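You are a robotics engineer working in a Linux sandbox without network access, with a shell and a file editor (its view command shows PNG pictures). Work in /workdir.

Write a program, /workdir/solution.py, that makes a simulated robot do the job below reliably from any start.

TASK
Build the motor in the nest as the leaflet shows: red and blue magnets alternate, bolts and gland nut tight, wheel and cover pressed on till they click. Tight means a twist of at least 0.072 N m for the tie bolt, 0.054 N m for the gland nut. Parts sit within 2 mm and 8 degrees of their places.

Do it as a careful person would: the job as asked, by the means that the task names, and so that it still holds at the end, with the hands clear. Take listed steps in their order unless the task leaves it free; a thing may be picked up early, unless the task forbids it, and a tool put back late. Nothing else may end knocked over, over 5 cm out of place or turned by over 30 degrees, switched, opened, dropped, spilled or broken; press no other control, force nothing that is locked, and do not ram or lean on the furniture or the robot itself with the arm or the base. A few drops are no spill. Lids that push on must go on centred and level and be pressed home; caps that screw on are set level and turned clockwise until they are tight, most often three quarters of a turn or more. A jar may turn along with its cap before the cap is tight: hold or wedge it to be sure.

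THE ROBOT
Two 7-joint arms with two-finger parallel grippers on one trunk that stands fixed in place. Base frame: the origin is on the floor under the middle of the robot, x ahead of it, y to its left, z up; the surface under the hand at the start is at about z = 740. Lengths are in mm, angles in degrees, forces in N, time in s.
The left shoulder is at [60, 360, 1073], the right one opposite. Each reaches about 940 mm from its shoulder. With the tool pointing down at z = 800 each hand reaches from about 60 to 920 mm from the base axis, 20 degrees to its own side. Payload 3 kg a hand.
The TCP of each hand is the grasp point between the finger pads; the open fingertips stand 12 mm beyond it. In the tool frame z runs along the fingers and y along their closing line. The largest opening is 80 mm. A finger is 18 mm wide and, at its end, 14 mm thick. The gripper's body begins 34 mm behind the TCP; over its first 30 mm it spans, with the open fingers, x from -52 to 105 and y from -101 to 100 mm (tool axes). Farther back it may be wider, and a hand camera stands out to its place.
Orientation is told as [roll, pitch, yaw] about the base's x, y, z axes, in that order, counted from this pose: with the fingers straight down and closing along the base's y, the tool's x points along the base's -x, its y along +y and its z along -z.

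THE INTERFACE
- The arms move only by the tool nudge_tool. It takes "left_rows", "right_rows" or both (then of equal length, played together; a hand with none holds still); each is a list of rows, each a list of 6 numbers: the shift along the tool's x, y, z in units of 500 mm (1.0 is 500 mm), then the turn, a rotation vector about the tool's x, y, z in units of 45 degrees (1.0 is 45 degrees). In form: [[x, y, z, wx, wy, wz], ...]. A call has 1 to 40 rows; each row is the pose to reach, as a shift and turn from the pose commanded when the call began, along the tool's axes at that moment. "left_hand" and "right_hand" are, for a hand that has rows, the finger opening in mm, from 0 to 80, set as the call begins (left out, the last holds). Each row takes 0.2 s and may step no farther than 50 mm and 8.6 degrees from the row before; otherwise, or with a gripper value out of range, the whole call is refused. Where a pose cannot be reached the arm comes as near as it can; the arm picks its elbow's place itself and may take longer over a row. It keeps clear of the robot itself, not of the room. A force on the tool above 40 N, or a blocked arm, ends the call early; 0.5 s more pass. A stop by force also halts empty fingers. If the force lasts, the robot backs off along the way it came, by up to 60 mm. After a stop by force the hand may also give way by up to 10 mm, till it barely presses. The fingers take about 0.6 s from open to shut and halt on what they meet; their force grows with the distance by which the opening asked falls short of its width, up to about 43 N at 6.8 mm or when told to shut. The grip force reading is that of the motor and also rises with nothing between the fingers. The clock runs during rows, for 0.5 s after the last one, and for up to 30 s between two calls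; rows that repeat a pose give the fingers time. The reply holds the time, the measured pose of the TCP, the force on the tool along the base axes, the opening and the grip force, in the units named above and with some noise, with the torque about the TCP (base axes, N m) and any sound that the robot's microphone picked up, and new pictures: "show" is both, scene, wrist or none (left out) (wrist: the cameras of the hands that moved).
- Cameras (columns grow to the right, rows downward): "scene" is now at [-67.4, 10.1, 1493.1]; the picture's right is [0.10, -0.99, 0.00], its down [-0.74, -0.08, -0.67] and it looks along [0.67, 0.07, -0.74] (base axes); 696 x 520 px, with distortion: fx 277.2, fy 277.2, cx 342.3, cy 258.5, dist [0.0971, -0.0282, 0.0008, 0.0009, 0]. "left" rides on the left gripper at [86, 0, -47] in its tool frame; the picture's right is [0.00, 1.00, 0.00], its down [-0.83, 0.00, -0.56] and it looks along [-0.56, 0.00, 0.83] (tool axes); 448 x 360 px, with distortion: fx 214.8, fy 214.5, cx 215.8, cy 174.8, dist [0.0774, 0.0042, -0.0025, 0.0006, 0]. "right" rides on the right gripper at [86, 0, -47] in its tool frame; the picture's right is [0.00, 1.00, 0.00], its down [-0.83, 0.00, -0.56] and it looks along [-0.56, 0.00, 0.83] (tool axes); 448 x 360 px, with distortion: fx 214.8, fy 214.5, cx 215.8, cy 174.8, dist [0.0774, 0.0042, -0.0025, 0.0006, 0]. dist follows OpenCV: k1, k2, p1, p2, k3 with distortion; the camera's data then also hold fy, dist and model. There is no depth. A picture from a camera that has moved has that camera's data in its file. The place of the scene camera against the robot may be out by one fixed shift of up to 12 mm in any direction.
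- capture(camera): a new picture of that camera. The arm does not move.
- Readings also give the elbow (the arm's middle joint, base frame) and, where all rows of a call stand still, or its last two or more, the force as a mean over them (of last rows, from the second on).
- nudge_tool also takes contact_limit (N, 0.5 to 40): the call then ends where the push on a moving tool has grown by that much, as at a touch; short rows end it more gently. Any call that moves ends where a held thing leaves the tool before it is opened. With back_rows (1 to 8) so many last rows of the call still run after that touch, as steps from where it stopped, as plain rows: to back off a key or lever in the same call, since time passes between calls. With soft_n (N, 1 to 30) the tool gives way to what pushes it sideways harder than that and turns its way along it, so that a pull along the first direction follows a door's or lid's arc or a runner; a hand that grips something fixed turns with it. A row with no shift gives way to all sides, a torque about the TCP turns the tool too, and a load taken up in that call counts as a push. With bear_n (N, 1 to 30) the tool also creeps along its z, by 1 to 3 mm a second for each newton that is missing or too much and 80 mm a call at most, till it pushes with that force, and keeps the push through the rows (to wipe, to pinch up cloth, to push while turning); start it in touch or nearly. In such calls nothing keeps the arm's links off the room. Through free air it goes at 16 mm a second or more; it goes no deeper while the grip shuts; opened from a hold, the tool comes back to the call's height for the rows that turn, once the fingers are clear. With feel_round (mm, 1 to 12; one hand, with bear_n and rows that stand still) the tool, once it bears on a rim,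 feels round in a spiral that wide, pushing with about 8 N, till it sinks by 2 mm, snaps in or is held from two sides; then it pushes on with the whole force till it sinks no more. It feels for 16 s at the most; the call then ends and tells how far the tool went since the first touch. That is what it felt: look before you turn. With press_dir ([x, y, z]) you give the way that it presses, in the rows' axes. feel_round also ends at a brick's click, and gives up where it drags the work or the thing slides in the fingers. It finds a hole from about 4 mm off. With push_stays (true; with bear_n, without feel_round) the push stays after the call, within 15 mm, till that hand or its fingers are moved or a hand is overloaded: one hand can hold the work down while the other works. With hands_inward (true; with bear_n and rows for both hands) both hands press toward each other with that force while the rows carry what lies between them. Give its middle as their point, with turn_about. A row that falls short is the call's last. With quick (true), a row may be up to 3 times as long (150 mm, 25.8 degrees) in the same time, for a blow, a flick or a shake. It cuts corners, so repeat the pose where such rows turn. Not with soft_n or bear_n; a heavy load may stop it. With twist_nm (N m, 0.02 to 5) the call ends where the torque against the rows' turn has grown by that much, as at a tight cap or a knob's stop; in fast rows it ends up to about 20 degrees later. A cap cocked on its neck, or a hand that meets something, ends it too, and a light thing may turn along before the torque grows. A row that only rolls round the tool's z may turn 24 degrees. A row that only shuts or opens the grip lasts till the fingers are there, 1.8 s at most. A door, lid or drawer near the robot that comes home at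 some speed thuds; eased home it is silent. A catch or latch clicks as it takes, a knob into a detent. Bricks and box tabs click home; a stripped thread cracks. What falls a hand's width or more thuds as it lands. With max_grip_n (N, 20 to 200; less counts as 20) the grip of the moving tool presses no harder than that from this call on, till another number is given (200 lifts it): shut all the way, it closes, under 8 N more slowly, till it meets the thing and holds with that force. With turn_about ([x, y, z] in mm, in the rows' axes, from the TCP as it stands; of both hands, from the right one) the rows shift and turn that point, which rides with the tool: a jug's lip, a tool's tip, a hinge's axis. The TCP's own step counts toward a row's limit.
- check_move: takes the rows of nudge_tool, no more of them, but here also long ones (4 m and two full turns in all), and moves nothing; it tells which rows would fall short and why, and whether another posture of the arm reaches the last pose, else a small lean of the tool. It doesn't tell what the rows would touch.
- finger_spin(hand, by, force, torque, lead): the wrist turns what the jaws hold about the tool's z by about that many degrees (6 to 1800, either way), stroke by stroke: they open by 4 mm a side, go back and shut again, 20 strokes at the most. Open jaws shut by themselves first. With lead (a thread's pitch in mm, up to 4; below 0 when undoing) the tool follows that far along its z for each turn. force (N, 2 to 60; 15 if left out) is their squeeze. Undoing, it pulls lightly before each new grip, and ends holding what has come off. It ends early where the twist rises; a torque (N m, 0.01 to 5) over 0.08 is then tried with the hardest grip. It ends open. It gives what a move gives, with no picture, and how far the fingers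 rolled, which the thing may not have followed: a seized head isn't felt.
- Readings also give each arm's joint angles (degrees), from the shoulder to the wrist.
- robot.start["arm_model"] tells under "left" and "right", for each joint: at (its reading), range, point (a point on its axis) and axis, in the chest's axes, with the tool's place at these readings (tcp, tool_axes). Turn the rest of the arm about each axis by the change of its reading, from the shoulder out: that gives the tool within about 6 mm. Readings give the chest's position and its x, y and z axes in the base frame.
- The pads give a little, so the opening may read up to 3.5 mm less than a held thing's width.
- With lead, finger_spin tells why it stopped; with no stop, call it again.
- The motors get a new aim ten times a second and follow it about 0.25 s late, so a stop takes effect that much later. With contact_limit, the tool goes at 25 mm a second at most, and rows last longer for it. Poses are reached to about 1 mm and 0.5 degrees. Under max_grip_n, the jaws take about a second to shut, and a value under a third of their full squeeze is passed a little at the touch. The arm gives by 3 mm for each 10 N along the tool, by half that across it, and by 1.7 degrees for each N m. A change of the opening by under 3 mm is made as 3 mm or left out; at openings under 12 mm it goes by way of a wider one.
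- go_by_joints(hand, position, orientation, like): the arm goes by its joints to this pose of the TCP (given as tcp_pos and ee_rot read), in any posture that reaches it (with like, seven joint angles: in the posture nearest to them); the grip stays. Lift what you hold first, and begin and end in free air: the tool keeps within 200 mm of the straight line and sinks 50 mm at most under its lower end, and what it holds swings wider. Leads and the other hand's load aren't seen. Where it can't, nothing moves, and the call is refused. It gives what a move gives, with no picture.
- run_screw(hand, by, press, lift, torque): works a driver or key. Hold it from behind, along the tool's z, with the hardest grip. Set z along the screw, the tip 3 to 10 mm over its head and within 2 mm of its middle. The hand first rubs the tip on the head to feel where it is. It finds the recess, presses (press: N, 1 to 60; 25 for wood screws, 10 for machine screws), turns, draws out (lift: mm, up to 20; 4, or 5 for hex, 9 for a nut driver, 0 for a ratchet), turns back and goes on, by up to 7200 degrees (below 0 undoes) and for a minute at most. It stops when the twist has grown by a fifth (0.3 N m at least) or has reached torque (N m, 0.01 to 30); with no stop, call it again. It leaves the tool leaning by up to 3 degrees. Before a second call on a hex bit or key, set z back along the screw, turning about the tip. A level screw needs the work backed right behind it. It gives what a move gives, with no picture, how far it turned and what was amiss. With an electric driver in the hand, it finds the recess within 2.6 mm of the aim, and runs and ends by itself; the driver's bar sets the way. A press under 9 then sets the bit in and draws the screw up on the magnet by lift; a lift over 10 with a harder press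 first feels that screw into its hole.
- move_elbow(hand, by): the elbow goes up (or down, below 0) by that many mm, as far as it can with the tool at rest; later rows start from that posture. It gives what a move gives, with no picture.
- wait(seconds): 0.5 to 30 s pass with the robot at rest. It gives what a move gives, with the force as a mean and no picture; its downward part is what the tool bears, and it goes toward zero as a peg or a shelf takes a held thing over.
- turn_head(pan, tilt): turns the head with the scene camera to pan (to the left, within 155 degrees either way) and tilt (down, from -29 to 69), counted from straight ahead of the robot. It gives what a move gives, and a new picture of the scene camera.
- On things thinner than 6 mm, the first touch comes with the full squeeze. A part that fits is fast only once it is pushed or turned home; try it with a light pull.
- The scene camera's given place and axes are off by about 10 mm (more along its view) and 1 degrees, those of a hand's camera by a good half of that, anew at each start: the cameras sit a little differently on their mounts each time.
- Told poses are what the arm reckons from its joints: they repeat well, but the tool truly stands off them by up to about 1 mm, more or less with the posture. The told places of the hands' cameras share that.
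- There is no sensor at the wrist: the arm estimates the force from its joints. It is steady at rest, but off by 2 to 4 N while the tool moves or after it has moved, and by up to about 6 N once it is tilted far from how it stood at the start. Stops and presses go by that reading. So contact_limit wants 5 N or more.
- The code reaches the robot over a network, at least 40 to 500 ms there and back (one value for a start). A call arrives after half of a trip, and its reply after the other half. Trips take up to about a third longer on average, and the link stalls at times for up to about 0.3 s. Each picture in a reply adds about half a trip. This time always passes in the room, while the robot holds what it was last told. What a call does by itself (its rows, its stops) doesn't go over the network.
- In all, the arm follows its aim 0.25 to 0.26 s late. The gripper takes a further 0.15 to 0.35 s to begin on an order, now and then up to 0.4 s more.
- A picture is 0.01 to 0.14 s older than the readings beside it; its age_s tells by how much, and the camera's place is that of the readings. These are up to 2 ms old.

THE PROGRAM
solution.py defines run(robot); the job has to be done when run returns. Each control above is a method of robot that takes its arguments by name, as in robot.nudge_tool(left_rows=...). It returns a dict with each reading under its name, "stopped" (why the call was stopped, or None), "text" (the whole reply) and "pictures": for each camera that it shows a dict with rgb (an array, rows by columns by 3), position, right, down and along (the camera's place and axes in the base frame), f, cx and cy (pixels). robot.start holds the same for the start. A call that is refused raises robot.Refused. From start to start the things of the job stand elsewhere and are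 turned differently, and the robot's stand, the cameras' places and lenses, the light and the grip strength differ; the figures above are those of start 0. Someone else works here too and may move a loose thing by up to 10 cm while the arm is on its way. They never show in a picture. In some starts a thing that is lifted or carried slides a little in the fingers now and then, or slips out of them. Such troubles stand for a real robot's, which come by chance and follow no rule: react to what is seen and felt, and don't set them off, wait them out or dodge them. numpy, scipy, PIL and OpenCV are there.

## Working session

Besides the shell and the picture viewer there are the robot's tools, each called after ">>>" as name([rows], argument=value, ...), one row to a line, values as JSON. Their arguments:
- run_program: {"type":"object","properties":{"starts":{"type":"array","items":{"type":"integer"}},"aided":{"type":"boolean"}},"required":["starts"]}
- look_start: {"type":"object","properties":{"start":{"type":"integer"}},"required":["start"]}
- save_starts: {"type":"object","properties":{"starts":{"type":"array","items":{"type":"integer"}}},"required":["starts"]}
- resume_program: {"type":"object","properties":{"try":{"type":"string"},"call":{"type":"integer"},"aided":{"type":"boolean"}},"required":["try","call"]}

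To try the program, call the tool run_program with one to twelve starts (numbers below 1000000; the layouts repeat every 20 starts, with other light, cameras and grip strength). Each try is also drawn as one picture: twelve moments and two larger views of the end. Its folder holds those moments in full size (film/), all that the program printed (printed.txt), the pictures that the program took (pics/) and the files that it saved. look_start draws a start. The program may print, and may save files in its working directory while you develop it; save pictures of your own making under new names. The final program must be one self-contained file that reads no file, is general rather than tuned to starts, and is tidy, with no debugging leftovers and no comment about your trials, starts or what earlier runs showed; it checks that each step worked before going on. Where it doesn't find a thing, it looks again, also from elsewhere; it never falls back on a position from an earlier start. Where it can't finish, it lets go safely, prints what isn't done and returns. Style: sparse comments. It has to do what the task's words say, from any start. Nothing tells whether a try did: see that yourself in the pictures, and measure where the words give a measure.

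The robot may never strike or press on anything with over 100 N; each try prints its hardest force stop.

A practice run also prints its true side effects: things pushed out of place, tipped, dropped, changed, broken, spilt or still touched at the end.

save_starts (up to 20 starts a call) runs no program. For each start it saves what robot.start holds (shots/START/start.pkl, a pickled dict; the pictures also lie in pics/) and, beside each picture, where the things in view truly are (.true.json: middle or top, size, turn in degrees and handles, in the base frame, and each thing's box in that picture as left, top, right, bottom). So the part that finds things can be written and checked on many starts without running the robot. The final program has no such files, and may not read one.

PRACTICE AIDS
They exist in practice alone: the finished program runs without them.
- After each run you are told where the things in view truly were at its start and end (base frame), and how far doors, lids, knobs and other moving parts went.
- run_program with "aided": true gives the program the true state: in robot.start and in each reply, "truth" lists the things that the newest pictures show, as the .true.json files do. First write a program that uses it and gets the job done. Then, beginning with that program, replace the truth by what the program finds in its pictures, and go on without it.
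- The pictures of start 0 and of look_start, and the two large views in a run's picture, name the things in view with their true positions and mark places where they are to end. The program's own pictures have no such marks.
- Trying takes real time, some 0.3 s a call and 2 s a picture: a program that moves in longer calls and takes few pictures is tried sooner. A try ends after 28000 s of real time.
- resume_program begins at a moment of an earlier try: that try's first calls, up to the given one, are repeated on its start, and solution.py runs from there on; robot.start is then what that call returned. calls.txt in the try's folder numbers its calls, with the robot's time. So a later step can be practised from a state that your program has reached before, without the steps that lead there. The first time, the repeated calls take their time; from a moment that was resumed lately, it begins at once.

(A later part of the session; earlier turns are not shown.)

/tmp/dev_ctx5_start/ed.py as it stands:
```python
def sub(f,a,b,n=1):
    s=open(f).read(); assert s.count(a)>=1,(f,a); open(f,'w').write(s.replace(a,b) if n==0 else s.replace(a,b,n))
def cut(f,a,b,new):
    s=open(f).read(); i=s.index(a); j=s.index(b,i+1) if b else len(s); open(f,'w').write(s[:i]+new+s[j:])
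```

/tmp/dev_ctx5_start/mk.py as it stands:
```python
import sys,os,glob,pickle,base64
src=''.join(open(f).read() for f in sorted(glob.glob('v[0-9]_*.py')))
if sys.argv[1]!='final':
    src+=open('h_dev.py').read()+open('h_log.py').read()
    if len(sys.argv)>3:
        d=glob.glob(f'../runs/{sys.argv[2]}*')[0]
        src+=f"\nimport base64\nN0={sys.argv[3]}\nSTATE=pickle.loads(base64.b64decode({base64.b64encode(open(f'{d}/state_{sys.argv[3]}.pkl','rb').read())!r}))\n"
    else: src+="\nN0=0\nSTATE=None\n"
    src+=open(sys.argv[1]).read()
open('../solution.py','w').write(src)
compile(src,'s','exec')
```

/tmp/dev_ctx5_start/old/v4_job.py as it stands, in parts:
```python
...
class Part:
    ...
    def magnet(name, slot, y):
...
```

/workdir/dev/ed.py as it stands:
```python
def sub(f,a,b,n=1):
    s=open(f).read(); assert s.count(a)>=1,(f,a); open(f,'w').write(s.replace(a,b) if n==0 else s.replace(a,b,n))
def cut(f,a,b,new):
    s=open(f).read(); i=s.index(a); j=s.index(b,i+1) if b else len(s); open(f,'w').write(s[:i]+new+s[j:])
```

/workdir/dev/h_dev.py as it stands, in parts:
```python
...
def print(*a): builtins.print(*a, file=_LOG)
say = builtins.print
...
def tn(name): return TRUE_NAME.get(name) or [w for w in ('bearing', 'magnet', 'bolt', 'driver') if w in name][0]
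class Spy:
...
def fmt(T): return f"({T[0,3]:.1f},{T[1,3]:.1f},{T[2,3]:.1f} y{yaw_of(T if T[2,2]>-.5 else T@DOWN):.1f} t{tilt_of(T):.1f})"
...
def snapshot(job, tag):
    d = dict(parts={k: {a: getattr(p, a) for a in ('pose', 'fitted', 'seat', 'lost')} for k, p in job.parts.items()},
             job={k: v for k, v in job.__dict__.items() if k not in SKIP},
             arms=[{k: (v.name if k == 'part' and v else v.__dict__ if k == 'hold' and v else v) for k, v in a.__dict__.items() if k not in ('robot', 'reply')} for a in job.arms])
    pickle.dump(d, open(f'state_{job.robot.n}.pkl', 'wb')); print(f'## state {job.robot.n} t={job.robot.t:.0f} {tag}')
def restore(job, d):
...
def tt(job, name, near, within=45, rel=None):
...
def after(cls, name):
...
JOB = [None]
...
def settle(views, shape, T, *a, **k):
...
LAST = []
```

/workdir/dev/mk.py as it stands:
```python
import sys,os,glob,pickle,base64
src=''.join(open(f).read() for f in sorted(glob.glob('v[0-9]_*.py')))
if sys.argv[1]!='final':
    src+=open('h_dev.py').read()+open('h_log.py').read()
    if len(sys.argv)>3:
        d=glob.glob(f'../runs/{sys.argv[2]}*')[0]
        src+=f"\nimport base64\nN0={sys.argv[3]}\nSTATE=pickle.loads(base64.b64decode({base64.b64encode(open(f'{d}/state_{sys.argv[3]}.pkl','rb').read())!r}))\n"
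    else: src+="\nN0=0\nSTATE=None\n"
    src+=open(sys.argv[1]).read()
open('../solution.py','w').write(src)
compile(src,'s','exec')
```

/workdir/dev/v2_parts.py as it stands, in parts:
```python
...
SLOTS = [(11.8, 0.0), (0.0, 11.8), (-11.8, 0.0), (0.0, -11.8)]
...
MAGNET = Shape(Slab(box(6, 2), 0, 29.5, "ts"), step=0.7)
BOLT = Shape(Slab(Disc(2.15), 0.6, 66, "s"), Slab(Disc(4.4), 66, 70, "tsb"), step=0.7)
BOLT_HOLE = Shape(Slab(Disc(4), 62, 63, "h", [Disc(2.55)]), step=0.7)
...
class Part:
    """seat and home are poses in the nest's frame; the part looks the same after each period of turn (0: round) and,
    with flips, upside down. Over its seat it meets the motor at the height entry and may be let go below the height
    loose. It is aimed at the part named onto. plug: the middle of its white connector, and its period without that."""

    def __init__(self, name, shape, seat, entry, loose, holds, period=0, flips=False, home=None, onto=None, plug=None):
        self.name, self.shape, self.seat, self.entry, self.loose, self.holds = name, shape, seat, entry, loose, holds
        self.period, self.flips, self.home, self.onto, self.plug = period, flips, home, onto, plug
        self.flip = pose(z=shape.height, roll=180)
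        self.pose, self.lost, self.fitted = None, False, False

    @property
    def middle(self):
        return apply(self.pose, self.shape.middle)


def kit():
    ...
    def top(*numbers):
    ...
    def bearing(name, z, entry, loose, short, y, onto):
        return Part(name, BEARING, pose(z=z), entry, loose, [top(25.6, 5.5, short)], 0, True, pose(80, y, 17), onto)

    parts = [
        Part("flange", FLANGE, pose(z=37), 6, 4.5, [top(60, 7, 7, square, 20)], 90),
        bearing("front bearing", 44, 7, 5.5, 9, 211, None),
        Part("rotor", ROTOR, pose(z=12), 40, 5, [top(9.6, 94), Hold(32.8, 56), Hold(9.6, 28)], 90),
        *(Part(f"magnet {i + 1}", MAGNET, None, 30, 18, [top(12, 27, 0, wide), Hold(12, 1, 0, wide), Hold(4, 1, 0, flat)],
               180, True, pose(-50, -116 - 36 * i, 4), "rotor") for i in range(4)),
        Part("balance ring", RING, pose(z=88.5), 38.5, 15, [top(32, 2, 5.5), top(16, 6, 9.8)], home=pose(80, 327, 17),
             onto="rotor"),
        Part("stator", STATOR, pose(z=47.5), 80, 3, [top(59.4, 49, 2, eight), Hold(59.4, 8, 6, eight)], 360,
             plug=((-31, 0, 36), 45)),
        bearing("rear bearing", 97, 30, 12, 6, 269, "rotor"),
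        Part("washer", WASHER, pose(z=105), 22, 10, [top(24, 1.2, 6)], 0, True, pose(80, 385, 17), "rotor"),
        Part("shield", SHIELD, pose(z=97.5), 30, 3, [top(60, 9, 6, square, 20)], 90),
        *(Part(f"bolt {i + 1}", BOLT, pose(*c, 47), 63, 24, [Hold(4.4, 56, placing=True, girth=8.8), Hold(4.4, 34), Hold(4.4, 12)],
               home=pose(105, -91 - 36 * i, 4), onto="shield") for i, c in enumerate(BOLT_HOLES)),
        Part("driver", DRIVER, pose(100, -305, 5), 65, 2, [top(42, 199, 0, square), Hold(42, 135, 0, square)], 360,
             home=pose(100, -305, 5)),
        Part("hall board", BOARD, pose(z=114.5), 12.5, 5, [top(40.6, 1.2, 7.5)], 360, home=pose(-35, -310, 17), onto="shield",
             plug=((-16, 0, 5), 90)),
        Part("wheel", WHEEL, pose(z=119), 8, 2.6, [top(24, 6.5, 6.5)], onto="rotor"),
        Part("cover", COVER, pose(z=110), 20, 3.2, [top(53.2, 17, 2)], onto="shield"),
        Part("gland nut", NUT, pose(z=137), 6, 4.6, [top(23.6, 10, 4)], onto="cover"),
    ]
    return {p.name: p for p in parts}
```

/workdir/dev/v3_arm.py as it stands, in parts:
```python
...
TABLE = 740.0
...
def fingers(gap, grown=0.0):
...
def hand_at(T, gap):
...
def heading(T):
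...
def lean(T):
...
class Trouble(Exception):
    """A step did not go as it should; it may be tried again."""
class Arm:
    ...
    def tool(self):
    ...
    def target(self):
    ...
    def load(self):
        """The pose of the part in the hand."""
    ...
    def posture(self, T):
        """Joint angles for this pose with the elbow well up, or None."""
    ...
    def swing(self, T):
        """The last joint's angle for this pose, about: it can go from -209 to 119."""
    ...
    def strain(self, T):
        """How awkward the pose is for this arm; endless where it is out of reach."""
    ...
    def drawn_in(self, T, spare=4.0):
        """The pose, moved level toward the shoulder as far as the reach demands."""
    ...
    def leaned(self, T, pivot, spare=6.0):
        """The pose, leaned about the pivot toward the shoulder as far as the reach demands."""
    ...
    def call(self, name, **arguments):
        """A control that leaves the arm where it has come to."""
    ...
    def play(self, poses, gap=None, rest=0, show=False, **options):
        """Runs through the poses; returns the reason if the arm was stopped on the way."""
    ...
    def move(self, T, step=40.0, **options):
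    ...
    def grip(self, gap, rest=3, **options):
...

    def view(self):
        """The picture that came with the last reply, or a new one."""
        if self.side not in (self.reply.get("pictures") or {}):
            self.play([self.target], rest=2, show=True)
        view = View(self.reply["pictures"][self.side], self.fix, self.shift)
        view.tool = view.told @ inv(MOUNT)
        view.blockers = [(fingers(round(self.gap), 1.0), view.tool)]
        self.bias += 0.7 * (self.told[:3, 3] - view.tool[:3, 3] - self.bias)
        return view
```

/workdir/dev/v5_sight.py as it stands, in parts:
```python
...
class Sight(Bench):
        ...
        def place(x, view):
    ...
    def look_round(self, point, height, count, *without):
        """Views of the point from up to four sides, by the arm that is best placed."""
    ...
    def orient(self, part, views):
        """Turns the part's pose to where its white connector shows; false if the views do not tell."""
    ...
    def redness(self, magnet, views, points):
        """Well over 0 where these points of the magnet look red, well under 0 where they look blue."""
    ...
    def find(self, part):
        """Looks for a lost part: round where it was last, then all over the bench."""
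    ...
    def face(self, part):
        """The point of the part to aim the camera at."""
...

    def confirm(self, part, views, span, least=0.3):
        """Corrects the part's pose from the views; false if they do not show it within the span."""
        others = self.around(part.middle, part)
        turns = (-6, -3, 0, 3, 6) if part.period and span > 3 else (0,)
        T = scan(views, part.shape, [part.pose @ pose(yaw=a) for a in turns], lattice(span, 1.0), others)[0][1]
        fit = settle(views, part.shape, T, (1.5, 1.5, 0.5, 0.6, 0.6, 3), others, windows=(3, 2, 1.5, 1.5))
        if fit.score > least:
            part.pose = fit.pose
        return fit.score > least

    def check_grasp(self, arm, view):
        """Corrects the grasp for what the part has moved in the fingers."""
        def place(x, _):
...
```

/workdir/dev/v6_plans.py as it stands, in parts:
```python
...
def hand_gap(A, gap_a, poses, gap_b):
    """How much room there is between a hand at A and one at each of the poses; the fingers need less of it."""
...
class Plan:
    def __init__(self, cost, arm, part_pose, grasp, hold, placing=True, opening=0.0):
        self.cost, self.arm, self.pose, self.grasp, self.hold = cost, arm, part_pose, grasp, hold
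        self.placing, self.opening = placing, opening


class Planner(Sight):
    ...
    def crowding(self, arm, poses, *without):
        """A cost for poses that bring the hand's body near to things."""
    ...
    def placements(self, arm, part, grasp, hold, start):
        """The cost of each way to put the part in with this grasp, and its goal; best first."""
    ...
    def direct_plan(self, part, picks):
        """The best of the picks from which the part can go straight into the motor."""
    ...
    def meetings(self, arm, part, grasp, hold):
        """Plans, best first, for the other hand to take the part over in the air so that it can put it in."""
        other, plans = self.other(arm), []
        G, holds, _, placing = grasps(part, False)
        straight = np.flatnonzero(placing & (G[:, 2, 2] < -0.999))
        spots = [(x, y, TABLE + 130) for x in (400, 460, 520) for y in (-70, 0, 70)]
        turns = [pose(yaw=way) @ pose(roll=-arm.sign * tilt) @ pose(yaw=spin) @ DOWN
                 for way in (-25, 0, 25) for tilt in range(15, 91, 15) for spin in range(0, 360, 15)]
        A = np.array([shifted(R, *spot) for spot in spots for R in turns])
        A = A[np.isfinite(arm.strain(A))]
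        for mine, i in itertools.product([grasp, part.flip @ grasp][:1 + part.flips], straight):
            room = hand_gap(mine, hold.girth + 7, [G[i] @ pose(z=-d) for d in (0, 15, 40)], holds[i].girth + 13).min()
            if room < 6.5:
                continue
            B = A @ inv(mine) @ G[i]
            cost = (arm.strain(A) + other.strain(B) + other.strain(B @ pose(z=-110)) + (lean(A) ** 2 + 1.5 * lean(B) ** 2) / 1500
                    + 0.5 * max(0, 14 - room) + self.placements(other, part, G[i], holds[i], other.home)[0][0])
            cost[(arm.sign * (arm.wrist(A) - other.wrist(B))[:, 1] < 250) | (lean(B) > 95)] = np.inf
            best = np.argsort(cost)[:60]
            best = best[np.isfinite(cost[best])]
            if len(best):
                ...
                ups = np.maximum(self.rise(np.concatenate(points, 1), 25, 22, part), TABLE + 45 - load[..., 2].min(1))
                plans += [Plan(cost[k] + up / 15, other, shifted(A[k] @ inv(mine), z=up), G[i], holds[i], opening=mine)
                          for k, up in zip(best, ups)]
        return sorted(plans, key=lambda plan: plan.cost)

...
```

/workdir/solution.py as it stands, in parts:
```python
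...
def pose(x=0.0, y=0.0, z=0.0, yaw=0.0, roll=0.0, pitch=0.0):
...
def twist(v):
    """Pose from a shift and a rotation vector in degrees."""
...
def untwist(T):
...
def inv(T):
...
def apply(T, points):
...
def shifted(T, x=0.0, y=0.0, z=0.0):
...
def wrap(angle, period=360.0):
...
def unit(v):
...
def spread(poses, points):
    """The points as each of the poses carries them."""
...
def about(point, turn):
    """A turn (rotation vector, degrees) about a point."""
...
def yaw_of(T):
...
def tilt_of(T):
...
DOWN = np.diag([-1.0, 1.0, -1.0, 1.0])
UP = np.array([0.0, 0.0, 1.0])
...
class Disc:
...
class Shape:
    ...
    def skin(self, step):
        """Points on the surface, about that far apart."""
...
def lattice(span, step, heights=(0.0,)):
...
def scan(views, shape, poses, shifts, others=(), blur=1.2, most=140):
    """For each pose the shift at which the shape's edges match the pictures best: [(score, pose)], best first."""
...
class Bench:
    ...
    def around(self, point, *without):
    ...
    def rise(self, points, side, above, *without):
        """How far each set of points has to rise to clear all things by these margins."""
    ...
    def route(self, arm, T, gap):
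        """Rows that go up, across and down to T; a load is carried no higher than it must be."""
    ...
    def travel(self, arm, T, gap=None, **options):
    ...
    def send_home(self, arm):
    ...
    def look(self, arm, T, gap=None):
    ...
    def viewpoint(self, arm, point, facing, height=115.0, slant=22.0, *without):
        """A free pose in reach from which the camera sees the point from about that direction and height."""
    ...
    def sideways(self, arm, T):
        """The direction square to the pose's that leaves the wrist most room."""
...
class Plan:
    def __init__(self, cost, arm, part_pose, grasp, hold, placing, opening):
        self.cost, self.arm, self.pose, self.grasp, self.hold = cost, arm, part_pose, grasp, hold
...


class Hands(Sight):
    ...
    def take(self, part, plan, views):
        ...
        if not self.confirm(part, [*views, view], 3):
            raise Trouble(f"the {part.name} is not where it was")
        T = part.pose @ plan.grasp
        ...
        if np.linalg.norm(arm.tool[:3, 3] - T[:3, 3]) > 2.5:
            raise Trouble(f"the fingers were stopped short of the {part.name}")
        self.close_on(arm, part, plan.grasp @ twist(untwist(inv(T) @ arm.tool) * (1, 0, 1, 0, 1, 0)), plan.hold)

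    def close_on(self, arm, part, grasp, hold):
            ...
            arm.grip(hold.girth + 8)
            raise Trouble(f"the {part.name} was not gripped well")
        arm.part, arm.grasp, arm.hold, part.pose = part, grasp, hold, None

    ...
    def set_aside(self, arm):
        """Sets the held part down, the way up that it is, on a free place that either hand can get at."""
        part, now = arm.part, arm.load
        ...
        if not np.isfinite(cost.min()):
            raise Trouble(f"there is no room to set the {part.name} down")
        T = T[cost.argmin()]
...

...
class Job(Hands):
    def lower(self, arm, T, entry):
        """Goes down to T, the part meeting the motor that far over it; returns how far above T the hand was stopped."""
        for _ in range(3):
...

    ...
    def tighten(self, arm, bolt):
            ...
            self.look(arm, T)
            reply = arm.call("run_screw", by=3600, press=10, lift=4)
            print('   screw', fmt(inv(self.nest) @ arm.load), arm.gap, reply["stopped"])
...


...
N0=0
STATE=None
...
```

```bash
cd /workdir/dev; cat > v7_hands.py <<'EOF'


# ---------------------------------------------------------------- taking things

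class Hands(Planner):
    def study(self, arm, part, T):
        """Looks at the part from beside the pose T; false if it has turned out to lie otherwise than was thought."""
        before = part.pose
        self.send_home(self.other(arm))
        view = self.look(arm, self.viewpoint(arm, self.face(part), self.sideways(arm, T), 115, 22, part), 80)
        if not self.confirm(part, [view], 7):
            part.lost = True
            raise Trouble(f"the {part.name} is not where it was")
        if part.home is not None and part.plug:
            self.orient(part, [view])
        moved = untwist(inv(before) @ part.pose)
        return view if np.linalg.norm(moved[:3]) < 3.5 and np.linalg.norm(moved[3:]) < 8 else None

    def pick(self, part, plan):
        """Looks from the side and from just above, then grips the part; false if the plan has to be made anew."""
        arm, part.pose = plan.arm, plan.pose
        side_view = self.study(arm, part, plan.pose @ plan.grasp)
        if side_view is None:
            return False
        T = part.pose @ plan.grasp
        clear = self.rise(spread([T], fingers(round(plan.opening)).skin(5)), 10, 9)[0]
        view = self.look(arm, arm.drawn_in(shifted(T, z=max(clear, 12)), 0), min(80, plan.opening + 16))
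        if not (self.confirm(part, [view], 3, keep=True) and self.confirm(part, [side_view, view], 3)):
            raise Trouble(f"the {part.name} is not where it was")
        T = part.pose @ plan.grasp
        way = unit(UP - T[2, 1] * T[:3, 1])
        arm.move(shifted(T, *way * (arm.target[2, 3] - T[2, 3])), gap=plan.opening, rest=3)
        self.close_on(part, plan)
        return True

    def close_on(self, part, plan):
        arm, hold, T = plan.arm, plan.hold, part.pose @ plan.grasp
        for _ in range(2):
            arm.move(T, contact_limit=10, rest=2)
            off = untwist(inv(T) @ arm.tool)
            if np.linalg.norm(off[:3]) < 2.5 or np.linalg.norm(arm.force) > 8:
                break
        if np.linalg.norm(off[:3]) > 2.5:
            raise Trouble(f"the fingers were stopped short of the {part.name}")
        arm.grip(0, rest=4)
        if not max(1.0, hold.width - 4) < arm.gap < hold.girth + 2.5:
            arm.grip(hold.girth + 8)
            raise Trouble(f"the {part.name} was not gripped well")
        arm.part, arm.grasp, arm.hold, part.pose = part, plan.grasp @ twist(off * (1, 0, 1, 0, 1, 0)), hold, None

    def let_go(self, arm, at=None):
        part, arm.part = arm.part, None
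        part.pose = arm.load if at is None else at
        arm.grip(arm.hold.girth + 7, rest=4)

    def set_aside(self, arm):
        """Sets the held part down, the way up that it is, on a free place that either hand can get at."""
        part, now = arm.part, arm.load
        level = pose(roll=0 if now[2, 2] > 0 else 180)
        level[2, 3] = -apply(level, part.shape.points)[:, 2].min()
        spots = lattice(420, 20) + (530, self.nest[1, 3], TABLE)
        spots = spots[(spots[:, 0] > 380) & (spots[:, 0] < 720)]
        rings = [spots[:, None] + Disc(r).p @ np.eye(2, 3) + UP * z
                 for r, z in ((0, 6), (part.shape.radius + 22, 6), (75, 44), (115, 55))]
        spots = spots[self.rise(np.concatenate(rings, 1), 14, 2) <= 0]
        way = np.linalg.norm(spots - now[:3, 3], axis=1) + np.linalg.norm(spots - self.nest[:3, 3], axis=1)
        places = np.array([pose(*spot, yaw) @ level for spot in spots[np.argsort(way)[:25]] for yaw in range(0, 360, 30)])
        T = places @ arm.grasp
        cost = (np.repeat(np.sort(way)[:25], 12) / 40 + arm.strain(T) + self.crowding(arm, T)
                + 0.02 * np.abs(arm.swing(T) - arm.swing(arm.tool)))
        if not np.isfinite(cost.min()):
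            raise Trouble(f"there is no room to set the {part.name} down")
        T = T[cost.argmin()]
        self.travel(arm, shifted(T, z=8), rest=1)
        arm.move(shifted(T, z=-1), contact_limit=7, rest=2)
        self.let_go(arm, places[cost.argmin()])

    def drag(self, part, arm, gap, T, shift):
        """Draws the part over the mat with a fingertip on its top."""
        before = part.middle
        if self.study(arm, part, T) is None:
            return
        T = shifted(T, *(part.middle - before)[:2])
        self.travel(arm, shifted(T, z=10), rest=1)
        arm.grip(gap, rest=4)
        arm.move(shifted(T, z=-3), contact_limit=6, rest=2)
        T = shifted(T, z=max(arm.tool[2, 3] - T[2, 3], -1) - 2.5)
        arm.move(T, rest=1)
        arm.move(shifted(T, *shift), step=4, rest=2)
        arm.move(shifted(arm.target, z=12), step=4)
        part.pose = shifted(part.pose, *shift)
        view = self.look(arm, self.viewpoint(arm, self.face(part), heading(T), 150, 22, part), 80)
        part.lost = not self.confirm(part, [view], 14, 0.42)

    def hand_over(self, arm):
        """The other hand takes the part over in the air, in a hold from which it can go in."""
        part, other = arm.part, self.other(arm)
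        for grasp, plan in self.meetings(arm, part, arm.grasp, arm.hold)[:60]:
            A, B = plan.pose @ grasp, plan.pose @ plan.grasp
            if (all(a.posture(T) is not None for a, T in ((arm, A), (other, B), (other, B @ pose(z=-110))))
                    and hand_gap(A, arm.gap, self.route(other, B @ pose(z=-110), 80), 80).min() > 25):
                break
        else:
            raise Trouble(f"the {part.name} cannot be handed over")
        arm.grasp = grasp
        self.travel(arm, A, rest=2)
        views = [self.look(other, B @ pose(z=-110), 80)]
        other.move(B @ pose(z=-35), step=20, gap=plan.opening, rest=3, show=True)
        views.append(other.view())
        arm.grip(None, rest=1)
        seen = self.sight_held(arm, views)
        other.move(seen @ plan.grasp @ pose(z=-25), rest=2)
        part.pose = seen
        try:
            self.close_on(part, plan)
        except Trouble:
            other.move(B @ pose(z=-110), step=15)
            self.send_home(other)
            raise
        finally:
            part.pose = None
        arm.part = None
        arm.grip(arm.hold.girth + 7, rest=4)
        arm.move(arm.target @ pose(z=-40), step=10)
        arm.move(arm.drawn_in(arm.target @ pose(z=-100)))
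        self.send_home(arm)

    def sight_held(self, arm, views):
        """The pose of the part in this hand, as the other hand's views show it."""
        shape, hand = arm.part.shape, hand_at(arm.tool, arm.gap)
        turns = [arm.tool @ pose(pitch=a) @ inv(arm.grasp) for a in range(-12, 13, 4)]
        T = scan(views, shape, turns, lattice(5, 1.0, range(-5, 6)), hand)[0][1]
        fits = [settle(views, shape, P, (1.5, 1.5, 1.5, 2, 2, 2), hand) for P in (arm.load, T)]
        fit = fits[fits[1].score > fits[0].score + 0.04]
        return fit.pose if fit.score > 0.25 else arm.load

    def fetch(self, part):
        """Gets the part into a hand that can put it in, and returns that arm."""
        for turn in range(9):
            if part.lost:
                self.find(part)
            picks = self.picks(part)
            plan = self.direct_plan(part, picks)
            if plan is None or plan.cost > 14:
                picks = self.picks(part, True)
                plan = self.direct_plan(part, picks)
            if plan and plan.cost < max(22, picks[0].cost + 6):
                if self.pick(part, plan):
                    return plan.arm
                continue
            cost = picks[0].cost if picks else np.inf
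            drags = self.drags(part) if cost > 36 + 4 * turn else []
            if drags and drags[0][0] < cost - 8:
                self.drag(part, *drags[0][1:])
            elif not picks:
                break
            elif self.pick(part, picks[0]):
                arm = picks[0].arm
                if part.shape.height > 2 * arm.hold.width or tilt_of(arm.load) > 25:
                    self.hand_over(arm)
                    return self.other(arm)
                self.set_aside(arm)
        raise Trouble(f"no hand can get at the {part.name}")
EOF
cat > v8_job.py <<'EOF'


# ---------------------------------------------------------------- the job

def spiral(k, step):
    return step * np.sqrt(k) * np.array([np.cos(2.4 * k), np.sin(2.4 * k)])


class Job(Hands):
    def holder(self, part):
        return next((arm for arm in self.arms if arm.part is part), None) or self.fetch(part)

    def lower(self, arm, T, entry):
        """Goes down to T, the part meeting the motor that far over it; returns how far above T the hand was stopped."""
        for _ in range(3):
            before = arm.force[2]
            stopped = arm.move(T, contact_limit=7, rest=2)
            height = arm.tool[2, 3] - T[2, 3]
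            if not stopped or height < 1 or arm.force[2] - before > 3 or entry - 5 < height < entry + 1:
                break
        return height

    def insert(self, arm):
        """Brings the held part down into its place, as far as the fingers allow; returns that place."""
        part = arm.part
        costs, goals = self.placements(arm, part, arm.grasp, arm.hold, arm.tool)
        if not np.isfinite(costs[0]):
            self.regrasp(arm)
            raise Trouble(f"the {part.name} could not go in as it was held")
        goal = goals[0]
        view = self.look(arm, shifted(goal, z=part.entry + 4) @ arm.grasp)
        for attempt in range(4):
            self.check_grasp(arm, view)
            if part.shape is BOLT:
                hole = settle([view], BOLT_HOLE, goal, (0.8, 0.8, 0.03, 0.03, 0.03, 0.03), [(BOLT, arm.load)], windows=(2.5, 2, 1.5))
                goal = hole.pose if hole.score > 0.5 else goal
            T = shifted(goal, *spiral(attempt, 1.0)) @ arm.grasp
            drop = self.drop(part, [T], arm.hold)[0]
            arm.move(shifted(T, z=part.entry + 2), step=12, rest=2)
            height = drop + self.lower(arm, shifted(T, z=drop), part.entry - drop)
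            if height > max(drop + 1.2, part.loose):
                arm.bear(8, 3, feel_round=3)
                height = arm.load[2, 3] - goal[2, 3]
            if height < max(drop + 1.2, part.loose):
                return goal
            arm.move(shifted(arm.target, z=max(4, part.entry + 4 - height)), step=6, rest=2, show=True)
            view = arm.view()
        self.regrasp(arm)
        raise Trouble(f"the {part.name} did not go in")

    def regrasp(self, arm):
        if arm.part.shape.height > 2 * arm.hold.width:
            self.hand_over(arm)
        else:
            self.set_aside(arm)

    def press(self, arm, part, force):
        """Presses the part down with the fingertips."""
        poses = np.array([pose(*part.pose[:3, 3], yaw) @ DOWN for yaw in heading(arm.tool) + np.arange(0, 360, 30)])
        poses[:, 2, 3] += self.rise(spread(poses, fingers(part.press).skin(3)), 0, 0)
        T = poses[np.argmin(arm.strain(poses) + 0.02 * np.abs(arm.swing(poses) - arm.swing(arm.tool)))]
        arm.move(shifted(arm.target, z=max(0, T[2, 3] + 10 - arm.target[2, 3])), step=8)
        arm.move(shifted(T, z=10), gap=part.press, rest=4)
        arm.move(shifted(T, z=-1), contact_limit=6, rest=2)
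        arm.bear(force, 6)
        height = arm.tool[2, 3] - T[2, 3]
        arm.move(shifted(arm.target, z=8), step=4)
        return height

    def inspect(self, arm, part):
        """Looks at the part from two sides and tells whether it sits in its place."""
        goal, point = part.pose, self.face(part) + UP * 6
        first = self.viewpoint(arm, point, heading(arm.tool), 110, 30, *self.parts.values())
        views = [self.look(arm, first, 80),
                 self.look(arm, self.viewpoint(arm, point, self.sideways(arm, first), 110, 30, *self.parts.values()))]
        if part.onto:
            base = self.parts[part.onto]
            base.pose = settle(views, base.shape, base.pose, (0.4, 0.4, 0.3, 0.5, 0.5, 2), self.around(point, base),
                               windows=(3, 2, 1.5, 1.5)).pose
        others = self.around(point, part)
        seated = settle(views, part.shape, goal, (0.7, 0.7, 0.7, 1, 1, 3), others)
        tilts = [goal] + [about(part.middle, 9 * np.r_[way, 0]) @ goal for way in Disc(1).p[::3]]
        T = scan(views, part.shape, [shifted(T, z=z) for T in tilts for z in (4, 12)], lattice(3, 1.5, range(-3, 5)), others)[0][1]
        askew = settle(views, part.shape, T, (1.5, 1.5, 2, 5, 5, 3), others)
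        self.verdict = seated, askew
        off = untwist(inv(goal) @ askew.pose)
        if askew.score > max(0.45, seated.score + 0.08) and (np.linalg.norm(off[:3]) > 3 or np.linalg.norm(off[3:5]) > 6):
            part.pose = askew.pose
            return False
        if part.shape is MAGNET:
            red = self.redness(part, views, lattice(4, 1.0, [29.5])[4::9])
            self.verdict += (red,)
            part.lost = red * part.colour < 0.15
        else:
            part.lost = seated.score < 0.35
            part.pose = seated.pose if part.period else goal
        if part.plug and not part.lost:
            self.orient(part, views)
        return not part.lost and abs(wrap(yaw_of(inv(goal) @ part.pose))) < 6.5

    def choose_slot(self, magnet):
        """Gives the magnet the next free slot of its colour: blue on the nest's x axis, red on its y axis."""
        if magnet.lost:
            self.find(magnet)
        views = self.look_round(self.face(magnet), 115, 1, magnet)
        magnet.lost = not self.confirm(magnet, views, 7)
        red = self.redness(magnet, views, apply(pose(z=22), Disc(1).p[::3] @ np.eye(2, 3)) * (3, 1.5, 1) + UP * 7.5)
        if magnet.lost or abs(red) < 0.15:
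            raise Trouble(f"the {magnet.name} does not show its colour")
        magnet.colour = np.sign(red)
        taken = [p.seat[:2, 3] for p in self.parts.values() if p.fitted and p.shape is MAGNET]
        free = [s for s in range(int(red > 0), 4, 2) if not any(np.allclose(SLOTS[s], place) for place in taken)]
        if not free:
            raise Trouble(f"there is no slot left for the {magnet.name}")
        magnet.seat = pose(*SLOTS[free[0]], 59, 90 * (free[0] + 1))

    def fit(self, part):
        if part.shape is MAGNET and part.pose is not None:
            self.choose_slot(part)
        arm = self.holder(part)
        self.let_go(arm, self.insert(arm))
        proud = self.press(arm, part, 10) if part.press is not None else 0
        if not self.inspect(arm, part) or proud > 2:
            raise Trouble(f"the {part.name} does not sit in its place")

    def click_on(self, part):
        arm = self.holder(part)
        clicks = arm.clicks
        goal = self.insert(arm)
        if arm.clicks == clicks:
            arm.bear(28, 8)
        self.let_go(arm, goal)
        if arm.clicks == clicks:
            self.press(arm, part, 30)
        if not self.inspect(arm, part) or arm.clicks == clicks:
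            raise Trouble(f"the {part.name} has not clicked home")

    def screw_on(self, nut):
        arm = self.holder(nut)
        nut.pose, arm.part = self.insert(arm), None
        start = arm.load[2, 3] - nut.pose[2, 3]
        for _ in range(4):
            reply = arm.call("finger_spin", by=1200, force=15, torque=0.08, lead=1.25)
            if "torque" in (reply["stopped"] or ""):
                break
        if not self.inspect(arm, nut) or "torque" not in (reply["stopped"] or ""):
            raise Trouble("the gland nut is not tight")

    def tighten(self, bolt):
        arm, head = self.holder(self.parts["driver"]), apply(bolt.pose, (0, 0, 70))
        for attempt in range(7):
            tip = head + np.r_[spiral(attempt, 1.6), 6]
            yaws = [pose(*tip, yaw) for yaw in range(0, 360, 15)]
            P = min((arm.leaned(P @ arm.grasp, tip) @ inv(arm.grasp) for P in yaws),
                    key=lambda P: arm.strain(P @ arm.grasp) + 0.01 * abs(arm.swing(P @ arm.grasp) - arm.swing(arm.tool)))
            self.check_grasp(arm, self.look(arm, P @ arm.grasp))
            clicks = arm.clicks
            arm.call("run_screw", by=3600, press=10, lift=4)
            if arm.clicks > clicks:
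                bolt.pose = shifted(bolt.pose, z=-3)
                return
        raise Trouble(f"the {bolt.name} is not tight")

    def put_back(self, tool):
        arm = self.holder(tool)
        self.let_go(arm, self.insert(arm))
        views = [self.look(arm, self.viewpoint(arm, self.face(tool), heading(arm.tool), 90, 40, tool), 80)]
        if not self.confirm(tool, views, 4):
            tool.lost = True
            raise Trouble(f"the {tool.name} is not back in its stand")

    def steps(self):
        """The leaflet's steps: what to do, with which part, and the words for it."""
        parts = list(self.parts.values())
        first, (driver, board, wheel, cover, nut) = parts[:-5], parts[-5:]
        return ([(self.fit, part, "fitted") for part in first] + [(self.tighten, bolt, "tightened") for bolt in first[-4:]]
                + [(self.put_back, driver, "put back"), (self.fit, board, "fitted"), (self.click_on, wheel, "pressed on"),
                   (self.click_on, cover, "pressed on"), (self.screw_on, nut, "screwed on")])

    def persist(self, step, *arguments, tries=8):
        for _ in range(tries):
            try:
                step(*arguments)
                return True
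            except (Trouble, self.robot.Refused) as trouble:
                print(trouble)
        return False

    def withdraw(self):
        for arm in self.arms:
            if arm.part:
                self.set_aside(arm)
            self.send_home(arm)


def run(robot):
    job = Job(robot)
    steps = job.steps()
    if job.persist(job.survey, tries=2):
        while steps and job.persist(*steps[0][:2]):
            steps.pop(0)[1].fitted = True
    if job.nest is not None:
        job.persist(job.withdraw, tries=3)
    print("not done: " + ", ".join(f"{part.name} {done}" for _, part, done in steps) if steps else "the motor is built")
EOF
python3 - <<'EOF'
from ed import *
sub('v3_arm.py','''    def view(self):''','''    def bear(self, force, rest, **options):
        """Pushes straight down with that force."""
        way = {"press_dir": (-self.aim[2, :3]).tolist()} if lean(self.aim) > 2 else {}
        return self.play([self.target], rest=rest, bear_n=force, **way, **options)

    def view(self):''')
sub('v5_sight.py','''    def confirm(self, part, views, span, least=0.3):
        """Corrects the part's pose from the views; false if they do not show it within the span."""''','''    def confirm(self, part, views, span, least=0.3, keep=False):
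        """Corrects the part's pose from the views, unless it is to be kept; false if they do not show it within the span."""''')
sub('v5_sight.py','''        if fit.score > least:
            part.pose = fit.pose''','''        if fit.score > least and not keep:
            part.pose = fit.pose''')
sub('v6_plans.py','''                plans += [Plan(cost[k] + up / 15, other, shifted(A[k] @ inv(mine), z=up), G[i], holds[i], opening=mine)
                          for k, up in zip(best, ups)]
        return sorted(plans, key=lambda plan: plan.cost)''','''                plans += [(mine, Plan(cost[k] + up / 15, other, shifted(A[k] @ inv(mine), z=up), G[i], holds[i], True,
                                      holds[i].girth + 13)) for k, up in zip(best, ups)]
        return sorted(plans, key=lambda pair: pair[1].cost)''')
sub('v6_plans.py','''        """Plans, best first, for the other hand to take the part over in the air so that it can put it in."""''','''        """Pairs of this hand's grasp and a plan for the other to take the part over in the air; best first."""''')
sub('v6_plans.py','hold, placing=True, opening=0.0):','hold, placing, opening):')
sub('v2_parts.py','''plug: the middle of its white connector, and its period without that."""''','''plug: the middle of its white connector, and its period without that.
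    press: the opening with which the fingertips can press it down."""''')
sub('v2_parts.py','''home=None, onto=None, plug=None):''','''home=None, onto=None, plug=None,
                 press=None):''')
sub('v2_parts.py','''self.onto, self.plug = period, flips, home, onto, plug''','''self.onto, self.plug, self.press = period, flips, home, onto, plug, press''')
sub('v2_parts.py','''self.pose, self.lost, self.fitted = None, False, False''','''self.pose, self.lost, self.fitted, self.colour = None, False, False, 0''')
sub('v2_parts.py','''0, True, pose(80, y, 17), onto)''','''0, True, pose(80, y, 17), onto,
                    press=13 if onto else 0)''')
sub('v2_parts.py','''             onto="rotor"),
        Part("stator"''','''             onto="rotor", press=13),
        Part("stator"''')
sub('v2_parts.py','''pose(80, 385, 17), "rotor"),''','''pose(80, 385, 17), "rotor", press=13),''')
sub('v2_parts.py','''[top(24, 6.5, 6.5)], onto="rotor"),''','''[top(24, 6.5, 6.5)], onto="rotor", press=0),''')
sub('v2_parts.py','''[top(53.2, 17, 2)], onto="shield"),''','''[top(53.2, 17, 2)], onto="shield", press=0),''')
EOF
cat > h_log.py <<'EOF'
def rel(job, T): return fmt(inv(job.nest) @ T)
def nm(job, part, T=None): return tt(job, part.name, apply(part.pose if T is None else T, part.shape.middle))
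@after(Sight, 'calibrate')
def _(job, f, arm): print('calibrated', arm.side, untwist(arm.fix), 'bias', arm.bias, fmt(job.nest))
@after(Sight, 'survey')
def _(job, r):
    for p in job.parts.values():
        if p.home is None: print('   found', p.name, rel(job, p.pose), [t['centre'] - job.nest[:3, 3].round() for k, t in job.robot.truth.items() if k.endswith(tn(p.name))][:1])
@after(Sight, 'confirm')
def _(job, ok, part, views, span, least=0, keep=False): print(f'   confirm v{views[-1].n}', ok, round(LAST[0].score, 2), LAST[0].x, rel(job, LAST[0].pose), nm(job, part, LAST[0].pose))
@after(Sight, 'check_grasp')
def _(job, f, arm, view): print(f'   in hand v{view.n}', round(f.score, 2), f.x, 'load', rel(job, arm.load), nm(job, arm.part, arm.load))
@after(Sight, 'recognise')
def _(job, f, part, views, cloud, upright):
    if not upright: print(f'   recognise v{views[0].n}', len(cloud), round(f.score, 2), rel(job, f.pose), nm(job, part, f.pose))
@after(Sight, 'find')
def _(job, r, part): print('   FOUND', part.name, rel(job, part.pose), nm(job, part))
@after(Sight, 'redness')
def _(job, r, *a): print('   redness', round(r, 2))
@after(Hands, 'close_on')
def _(job, r, part, plan): arm = plan.arm; print('   gripped', arm.side, fmt(arm.grasp), 'lean', round(lean(arm.tool)), 'cost', round(plan.cost), 'gap', arm.gap, 'j', arm.joints.round())
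@after(Hands, 'drag')
def _(job, r, part, arm, gap, T, shift): print('   DRAGGED', arm.side, gap, 'lean', round(lean(T)), shift, rel(job, part.pose), part.lost)
@after(Hands, 'set_aside')
def _(job, r, arm): print('   ASIDE', rel(job, arm.load))
@after(Hands, 'hand_over')
def _(job, r, arm): print('   HANDED', rel(job, job.other(arm).load))
@after(Hands, 'sight_held')
def _(job, T, arm, views): print(f'   held v{views[0].n}', round(LAST[0].score, 2), untwist(inv(arm.load) @ T), 'leans', lean(arm.tool).round(), lean(job.other(arm).tool).round(), rel(job, T), nm(job, arm.part, T))
@after(Job, 'lower')
def _(job, h, arm, T, entry=0): print(f'   lowered to {h:.1f}', rel(job, arm.load), 'force', arm.force)
@after(Job, 'press')
def _(job, h, arm, part, force): print(f'   pressed {h:.1f}')
@after(Job, 'inspect')
def _(job, ok, arm, part):
    s, a = job.verdict[:2]
    print(f'   inspect v{job.robot.n}', ok, round(s.score, 2), s.x, '| rival', round(a.score, 2), rel(job, a.pose), nm(job, part), '| base', part.onto and rel(job, job.parts[part.onto].pose))
_persist = Job.persist
def persist(job, step, *a, **k):
    print('==', step.__name__, a[0].name if a else '', f't={job.robot.t:.0f}'); t0 = time.time()
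    r = _persist(job, step, *a, **k)
    if r and a: a[0].fitted = True
    job.done = getattr(job, 'done', 0) + bool(r and a); job.verdict = None
    snapshot(job, 'ok' if r else 'FAILED'); return r
Job.persist = persist
EOF
cat > x1.py <<'EOF'
def setup(robot):
    robot=Spy(robot,N0); job=JOB[0]=Job(robot)
    if STATE: restore(job,STATE)
    return job
def main(job, last=99):
    steps = job.steps()[getattr(job,'done',0):last]
    if STATE or job.persist(job.survey, tries=2):
        while steps and job.persist(*steps[0][:2]): steps.pop(0)
    if job.nest is not None: job.persist(job.withdraw, tries=3)
    say("not done: " + steps[0][1].name if steps else "the motor is built", f"t={job.robot.t:.0f}")
EOF
cat > x2.py <<'EOF'
def run(robot):
  try: main(setup(robot))
  except Exception as e: traceback.print_exc(file=_LOG); say('ERR',repr(e))
EOF
sed -i "s/('pose', 'fitted', 'seat', 'lost')/('pose', 'fitted', 'seat', 'lost', 'colour')/" h_dev.py
cat x1.py x2.py > x.py; python3 mk.py x.py; wc -l ../solution.py; python3 -m pyflakes ../solution.py | head
```

```text
1915 ../solution.py
python3.13: No module named pyflakes
```

```bash
cd /workdir/dev; python3 - <<'EOF'
from ed import *
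cut('v7_hands.py','''        views = [self.look(other, B @ pose(z=-110), 80)]''','''    def sight_held''','''        try:
            views = [self.look(other, B @ pose(z=-110), 80)]
            other.move(B @ pose(z=-35), step=20, gap=plan.opening, rest=3, show=True)
            views.append(other.view())
            arm.grip(None, rest=1)
            seen = self.sight_held(arm, views)
            other.move(seen @ plan.grasp @ pose(z=-25), rest=2)
            self.close_on(part, seen, plan)
        except Trouble:
            self.back_away(other)
            raise
        arm.part = None
        arm.grip(arm.hold.girth + 7, rest=4)
        self.back_away(arm)

    def back_away(self, arm):
        arm.move(arm.target @ pose(z=-40), step=10)
        arm.move(arm.drawn_in(arm.target @ pose(z=-100)))
        self.send_home(arm)

''')
sub('v7_hands.py','self.close_on(part, plan)\n        return True','self.close_on(part, part.pose, plan)\n        return True')
sub('v7_hands.py','''    def close_on(self, part, plan):
        arm, hold, T = plan.arm, plan.hold, part.pose @ plan.grasp''','''    def close_on(self, part, at, plan):
        arm, hold, T = plan.arm, plan.hold, at @ plan.grasp''')
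sub('h_log.py','def _(job, r, part, plan)','def _(job, r, part, at, plan)')
sub('v8_job.py','''        if not self.inspect(arm, part) or proud > 2:
''','''        if proud > 2:
            part.pose = shifted(part.pose, z=proud)
        if not self.inspect(arm, part) or proud > 2:
''')
sub('v8_job.py','''        start = arm.load[2, 3] - nut.pose[2, 3]
''','')
EOF
python3 mk.py x.py
```

```text
(no output)
```

>>> run_program(starts=[36,222,226,221], aided=true)

```text
start 36: the program ran to its end; ended at 2216 s after 747 calls; force stops 0; side effects: none; picture: runs/026_start36/film.png
truly, at the start (base frame, mm): front flange middle [412.0, 68.0, 747.0], turned -48.0 degrees; wound stator middle [430.0, -134.0, 766.0], turned 120.0 degrees; rear shield middle [508.0, 291.0, 752.0], turned -47.0 degrees; slotted rotor middle [725.0, 112.0, 797.0], turned 91.0 degrees; sealed bearing middle [650.0, 161.0, 761.0], turned -90.0 degrees; sealed bearing middle [650.0, 219.0, 761.0], turned -90.0 degrees; balance ring middle [650.0, 277.0, 761.0], turned -90.0 degrees; preload washer middle [650.0, 335.0, 758.0], turned -90.0 degrees; red magnet middle [520.0, -166.0, 759.0], turned -90.0 degrees; blue magnet middle [520.0, -238.0, 759.0], turned -90.0 degrees; red magnet middle [520.0, -202.0, 759.0], turned -90.0 degrees; blue magnet middle [520.0, -274.0, 759.0], turned -90.0 degrees; hall board middle [535.0, -360.0, 761.0], turned -90.0 degrees; tie bolt middle [675.0, -141.0, 779.0], turned -90.0 degrees; tie bolt middle [675.0, -177.0, 779.0], turned -90.0 degrees; tie bolt middle [675.0, -213.0, 779.0], turned -90.0 degrees
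truly, at the end (base frame, mm): front flange middle [570.0, -50.0, 784.0], turned -90.0 degrees; wound stator middle [430.0, -134.0, 766.0], turned 120.0 degrees; rear shield middle [508.0, 291.0, 752.0], turned -47.0 degrees; slotted rotor middle [725.0, 112.0, 797.0], turned 91.0 degrees; sealed bearing middle [530.0, 110.0, 744.0], turned -105.0 degrees; sealed bearing middle [650.0, 219.0, 761.0], turned -90.0 degrees; balance ring middle [650.0, 277.0, 761.0], turned -90.0 degrees; preload washer middle [650.0, 335.0, 758.0], turned -90.0 degrees; red magnet middle [520.0, -166.0, 759.0], turned -90.0 degrees; blue magnet middle [520.0, -238.0, 759.0], turned -90.0 degrees; red magnet middle [520.0, -202.0, 759.0], turned -90.0 degrees; blue magnet middle [520.0, -274.0, 759.0], turned -90.0 degrees; hall board middle [535.0, -360.0, 761.0], turned -90.0 degrees; tie bolt middle [675.0, -141.0, 779.0], turned -90.0 degrees; tie bolt middle [675.0, -177.0, 779.0], turned -90.0 degrees; tie bolt middle [675.0, -213.0, 779.0], turned -90.0 degrees
not done: front bearing t=2216

start 222: the program ran to its end; ended at 2428 s after 747 calls; force stops 0; side effects: none; picture: runs/026_start222/film.png
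truly, at the start (base frame, mm): front flange middle [860.0, -36.0, 747.0], turned 23.0 degrees; wound stator middle [614.0, 393.0, 766.0], turned 19.0 degrees; rear shield middle [443.0, 85.0, 752.0], turned -21.0 degrees; slotted rotor middle [755.0, 418.0, 797.0], turned 124.0 degrees; sealed bearing middle [800.0, 161.0, 761.0], turned -90.0 degrees; sealed bearing middle [800.0, 219.0, 761.0], turned -90.0 degrees; balance ring middle [800.0, 277.0, 761.0], turned -90.0 degrees; preload washer middle [799.0, 335.0, 758.0], turned -94.0 degrees; red magnet middle [670.0, -166.0, 759.0], turned -90.0 degrees; blue magnet middle [670.0, -238.0, 759.0], turned -90.0 degrees; red magnet middle [670.0, -202.0, 759.0], turned -90.0 degrees; blue magnet middle [670.0, -274.0, 759.0], turned -90.0 degrees; hall board middle [685.0, -360.0, 761.0], turned -90.0 degrees; tie bolt middle [825.0, -141.0, 779.0], turned -90.0 degrees; tie bolt middle [825.0, -177.0, 779.0], turned -90.0 degrees; tie bolt middle [825.0, -213.0, 779.0], turned -90.0 degrees
truly, at the end (base frame, mm): front flange middle [720.0, -50.0, 784.0], turned 0.0 degrees; wound stator middle [614.0, 393.0, 766.0], turned 19.0 degrees; rear shield middle [443.0, 85.0, 752.0], turned -21.0 degrees; slotted rotor middle [755.0, 418.0, 797.0], turned 124.0 degrees; sealed bearing middle [670.0, 90.0, 744.0], turned -94.0 degrees; sealed bearing middle [800.0, 219.0, 761.0], turned -90.0 degrees; balance ring middle [800.0, 277.0, 761.0], turned -90.0 degrees; preload washer middle [799.0, 335.0, 758.0], turned -94.0 degrees; red magnet middle [670.0, -166.0, 759.0], turned -90.0 degrees; blue magnet middle [670.0, -238.0, 759.0], turned -90.0 degrees; red magnet middle [670.0, -202.0, 759.0], turned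 -90.0 degrees; blue magnet middle [670.0, -274.0, 759.0], turned -90.0 degrees; hall board middle [685.0, -360.0, 761.0], turned -90.0 degrees; tie bolt middle [825.0, -177.0, 779.0], turned -90.0 degrees; tie bolt middle [825.0, -213.0, 779.0], turned -90.0 degrees; tie bolt middle [825.0, -249.0, 779.0], turned -90.0 degrees
truly, parts that move: way bar (green end pushed in: it drives in; red: o slides from -5 (shut) to 5 (open) mm: 5 at the start, 5 to 5 on the way, 5 at the end
not done: front bearing t=2428

start 226: the program ran to its end; ended at 961 s after 256 calls; force stops 0; side effects: none; picture: runs/026_start226/film.png
truly, at the start (base frame, mm): front flange middle [732.0, 419.0, 747.0], turned -8.0 degrees; wound stator middle [521.0, 296.0, 766.0], turned 133.0 degrees; rear shield middle [364.0, 402.0, 752.0], turned -51.0 degrees; slotted rotor middle [814.0, 368.0, 797.0], turned -44.0 degrees; sealed bearing middle [650.0, 261.0, 761.0], turned -90.0 degrees; sealed bearing middle [650.0, 319.0, 761.0], turned -90.0 degrees; balance ring middle [650.0, 377.0, 761.0], turned -90.0 degrees; preload washer middle [649.0, 436.0, 758.0], turned -77.0 degrees; red magnet middle [520.0, -66.0, 759.0], turned -90.0 degrees; blue magnet middle [520.0, -138.0, 759.0], turned -90.0 degrees; red magnet middle [520.0, -102.0, 759.0], turned -90.0 degrees; blue magnet middle [520.0, -174.0, 759.0], turned -90.0 degrees; hall board middle [535.0, -260.0, 761.0], turned -90.0 degrees; tie bolt middle [675.0, -41.0, 779.0], turned -90.0 degrees; tie bolt middle [675.0, -77.0, 779.0], turned -90.0 degrees; tie bolt middle [675.0, -113.0, 779.0], turned -90.0 degrees
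truly, at the end (base frame, mm): front flange middle [732.0, 419.0, 747.0], turned -8.0 degrees; wound stator middle [521.0, 296.0, 766.0], turned 133.0 degrees; rear shield middle [364.0, 402.0, 752.0], turned -51.0 degrees; slotted rotor middle [814.0, 368.0, 797.0], turned -44.0 degrees; sealed bearing middle [650.0, 261.0, 761.0], turned -90.0 degrees; sealed bearing middle [650.0, 319.0, 761.0], turned -90.0 degrees; balance ring middle [650.0, 377.0, 761.0], turned -90.0 degrees; preload washer middle [649.0, 436.0, 758.0], turned -77.0 degrees; red magnet middle [520.0, -66.0, 759.0], turned -90.0 degrees; blue magnet middle [520.0, -138.0, 759.0], turned -90.0 degrees; red magnet middle [520.0, -102.0, 759.0], turned -90.0 degrees; blue magnet middle [520.0, -174.0, 759.0], turned -90.0 degrees; hall board middle [535.0, -260.0, 761.0], turned -90.0 degrees; tie bolt middle [675.0, -41.0, 779.0], turned -90.0 degrees; tie bolt middle [675.0, -77.0, 779.0], turned -90.0 degrees; tie bolt middle [675.0, -113.0, 779.0], turned -90.0 degrees
not done: flange t=961

start 221: the program ran to its end; ended at 1978 s after 727 calls; force stops 0; side effects: none; picture: runs/026_start221/film.png
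truly, at the start (base frame, mm): front flange middle [503.0, -61.0, 747.0], turned -89.0 degrees; wound stator middle [666.0, 546.0, 766.0], turned 24.0 degrees; rear shield middle [635.0, 359.0, 752.0], turned 159.0 degrees; slotted rotor middle [659.0, 242.0, 797.0], turned -158.0 degrees; sealed bearing middle [750.0, 311.0, 761.0], turned -90.0 degrees; sealed bearing middle [750.0, 369.0, 761.0], turned -90.0 degrees; balance ring middle [750.0, 427.0, 761.0], turned -90.0 degrees; preload washer middle [750.0, 485.0, 758.0], turned -90.0 degrees; red magnet middle [620.0, -16.0, 759.0], turned -90.0 degrees; blue magnet middle [620.0, -88.0, 759.0], turned -90.0 degrees; red magnet middle [620.0, -52.0, 759.0], turned -90.0 degrees; blue magnet middle [620.0, -124.0, 759.0], turned -90.0 degrees; hall board middle [635.0, -210.0, 761.0], turned -90.0 degrees; tie bolt middle [775.0, 9.0, 779.0], turned -90.0 degrees; tie bolt middle [775.0, -27.0, 779.0], turned -90.0 degrees; tie bolt middle [775.0, -63.0, 779.0], turned -90.0 degrees
truly, at the end (base frame, mm): front flange middle [670.0, 100.0, 784.0], turned -90.0 degrees; wound stator middle [666.0, 546.0, 766.0], turned 24.0 degrees; rear shield middle [635.0, 359.0, 752.0], turned 159.0 degrees; slotted rotor middle [659.0, 242.0, 797.0], turned -158.0 degrees; sealed bearing middle [530.0, 180.0, 744.0], turned -124.0 degrees; sealed bearing middle [750.0, 369.0, 761.0], turned -90.0 degrees; balance ring middle [750.0, 427.0, 761.0], turned -90.0 degrees; preload washer middle [750.0, 485.0, 758.0], turned -90.0 degrees; red magnet middle [620.0, -16.0, 759.0], turned -90.0 degrees; blue magnet middle [620.0, -88.0, 759.0], turned -90.0 degrees; red magnet middle [620.0, -52.0, 759.0], turned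 -90.0 degrees; blue magnet middle [620.0, -124.0, 759.0], turned -90.0 degrees; hall board middle [635.0, -210.0, 761.0], turned -90.0 degrees; tie bolt middle [775.0, 9.0, 779.0], turned -90.0 degrees; encoder wheel middle [729.0, -145.0, 745.0], turned 53.0 degrees; encoder cover middle [690.0, 11.0, 756.0], turned 152.0 degrees
not done: front bearing t=1978
```

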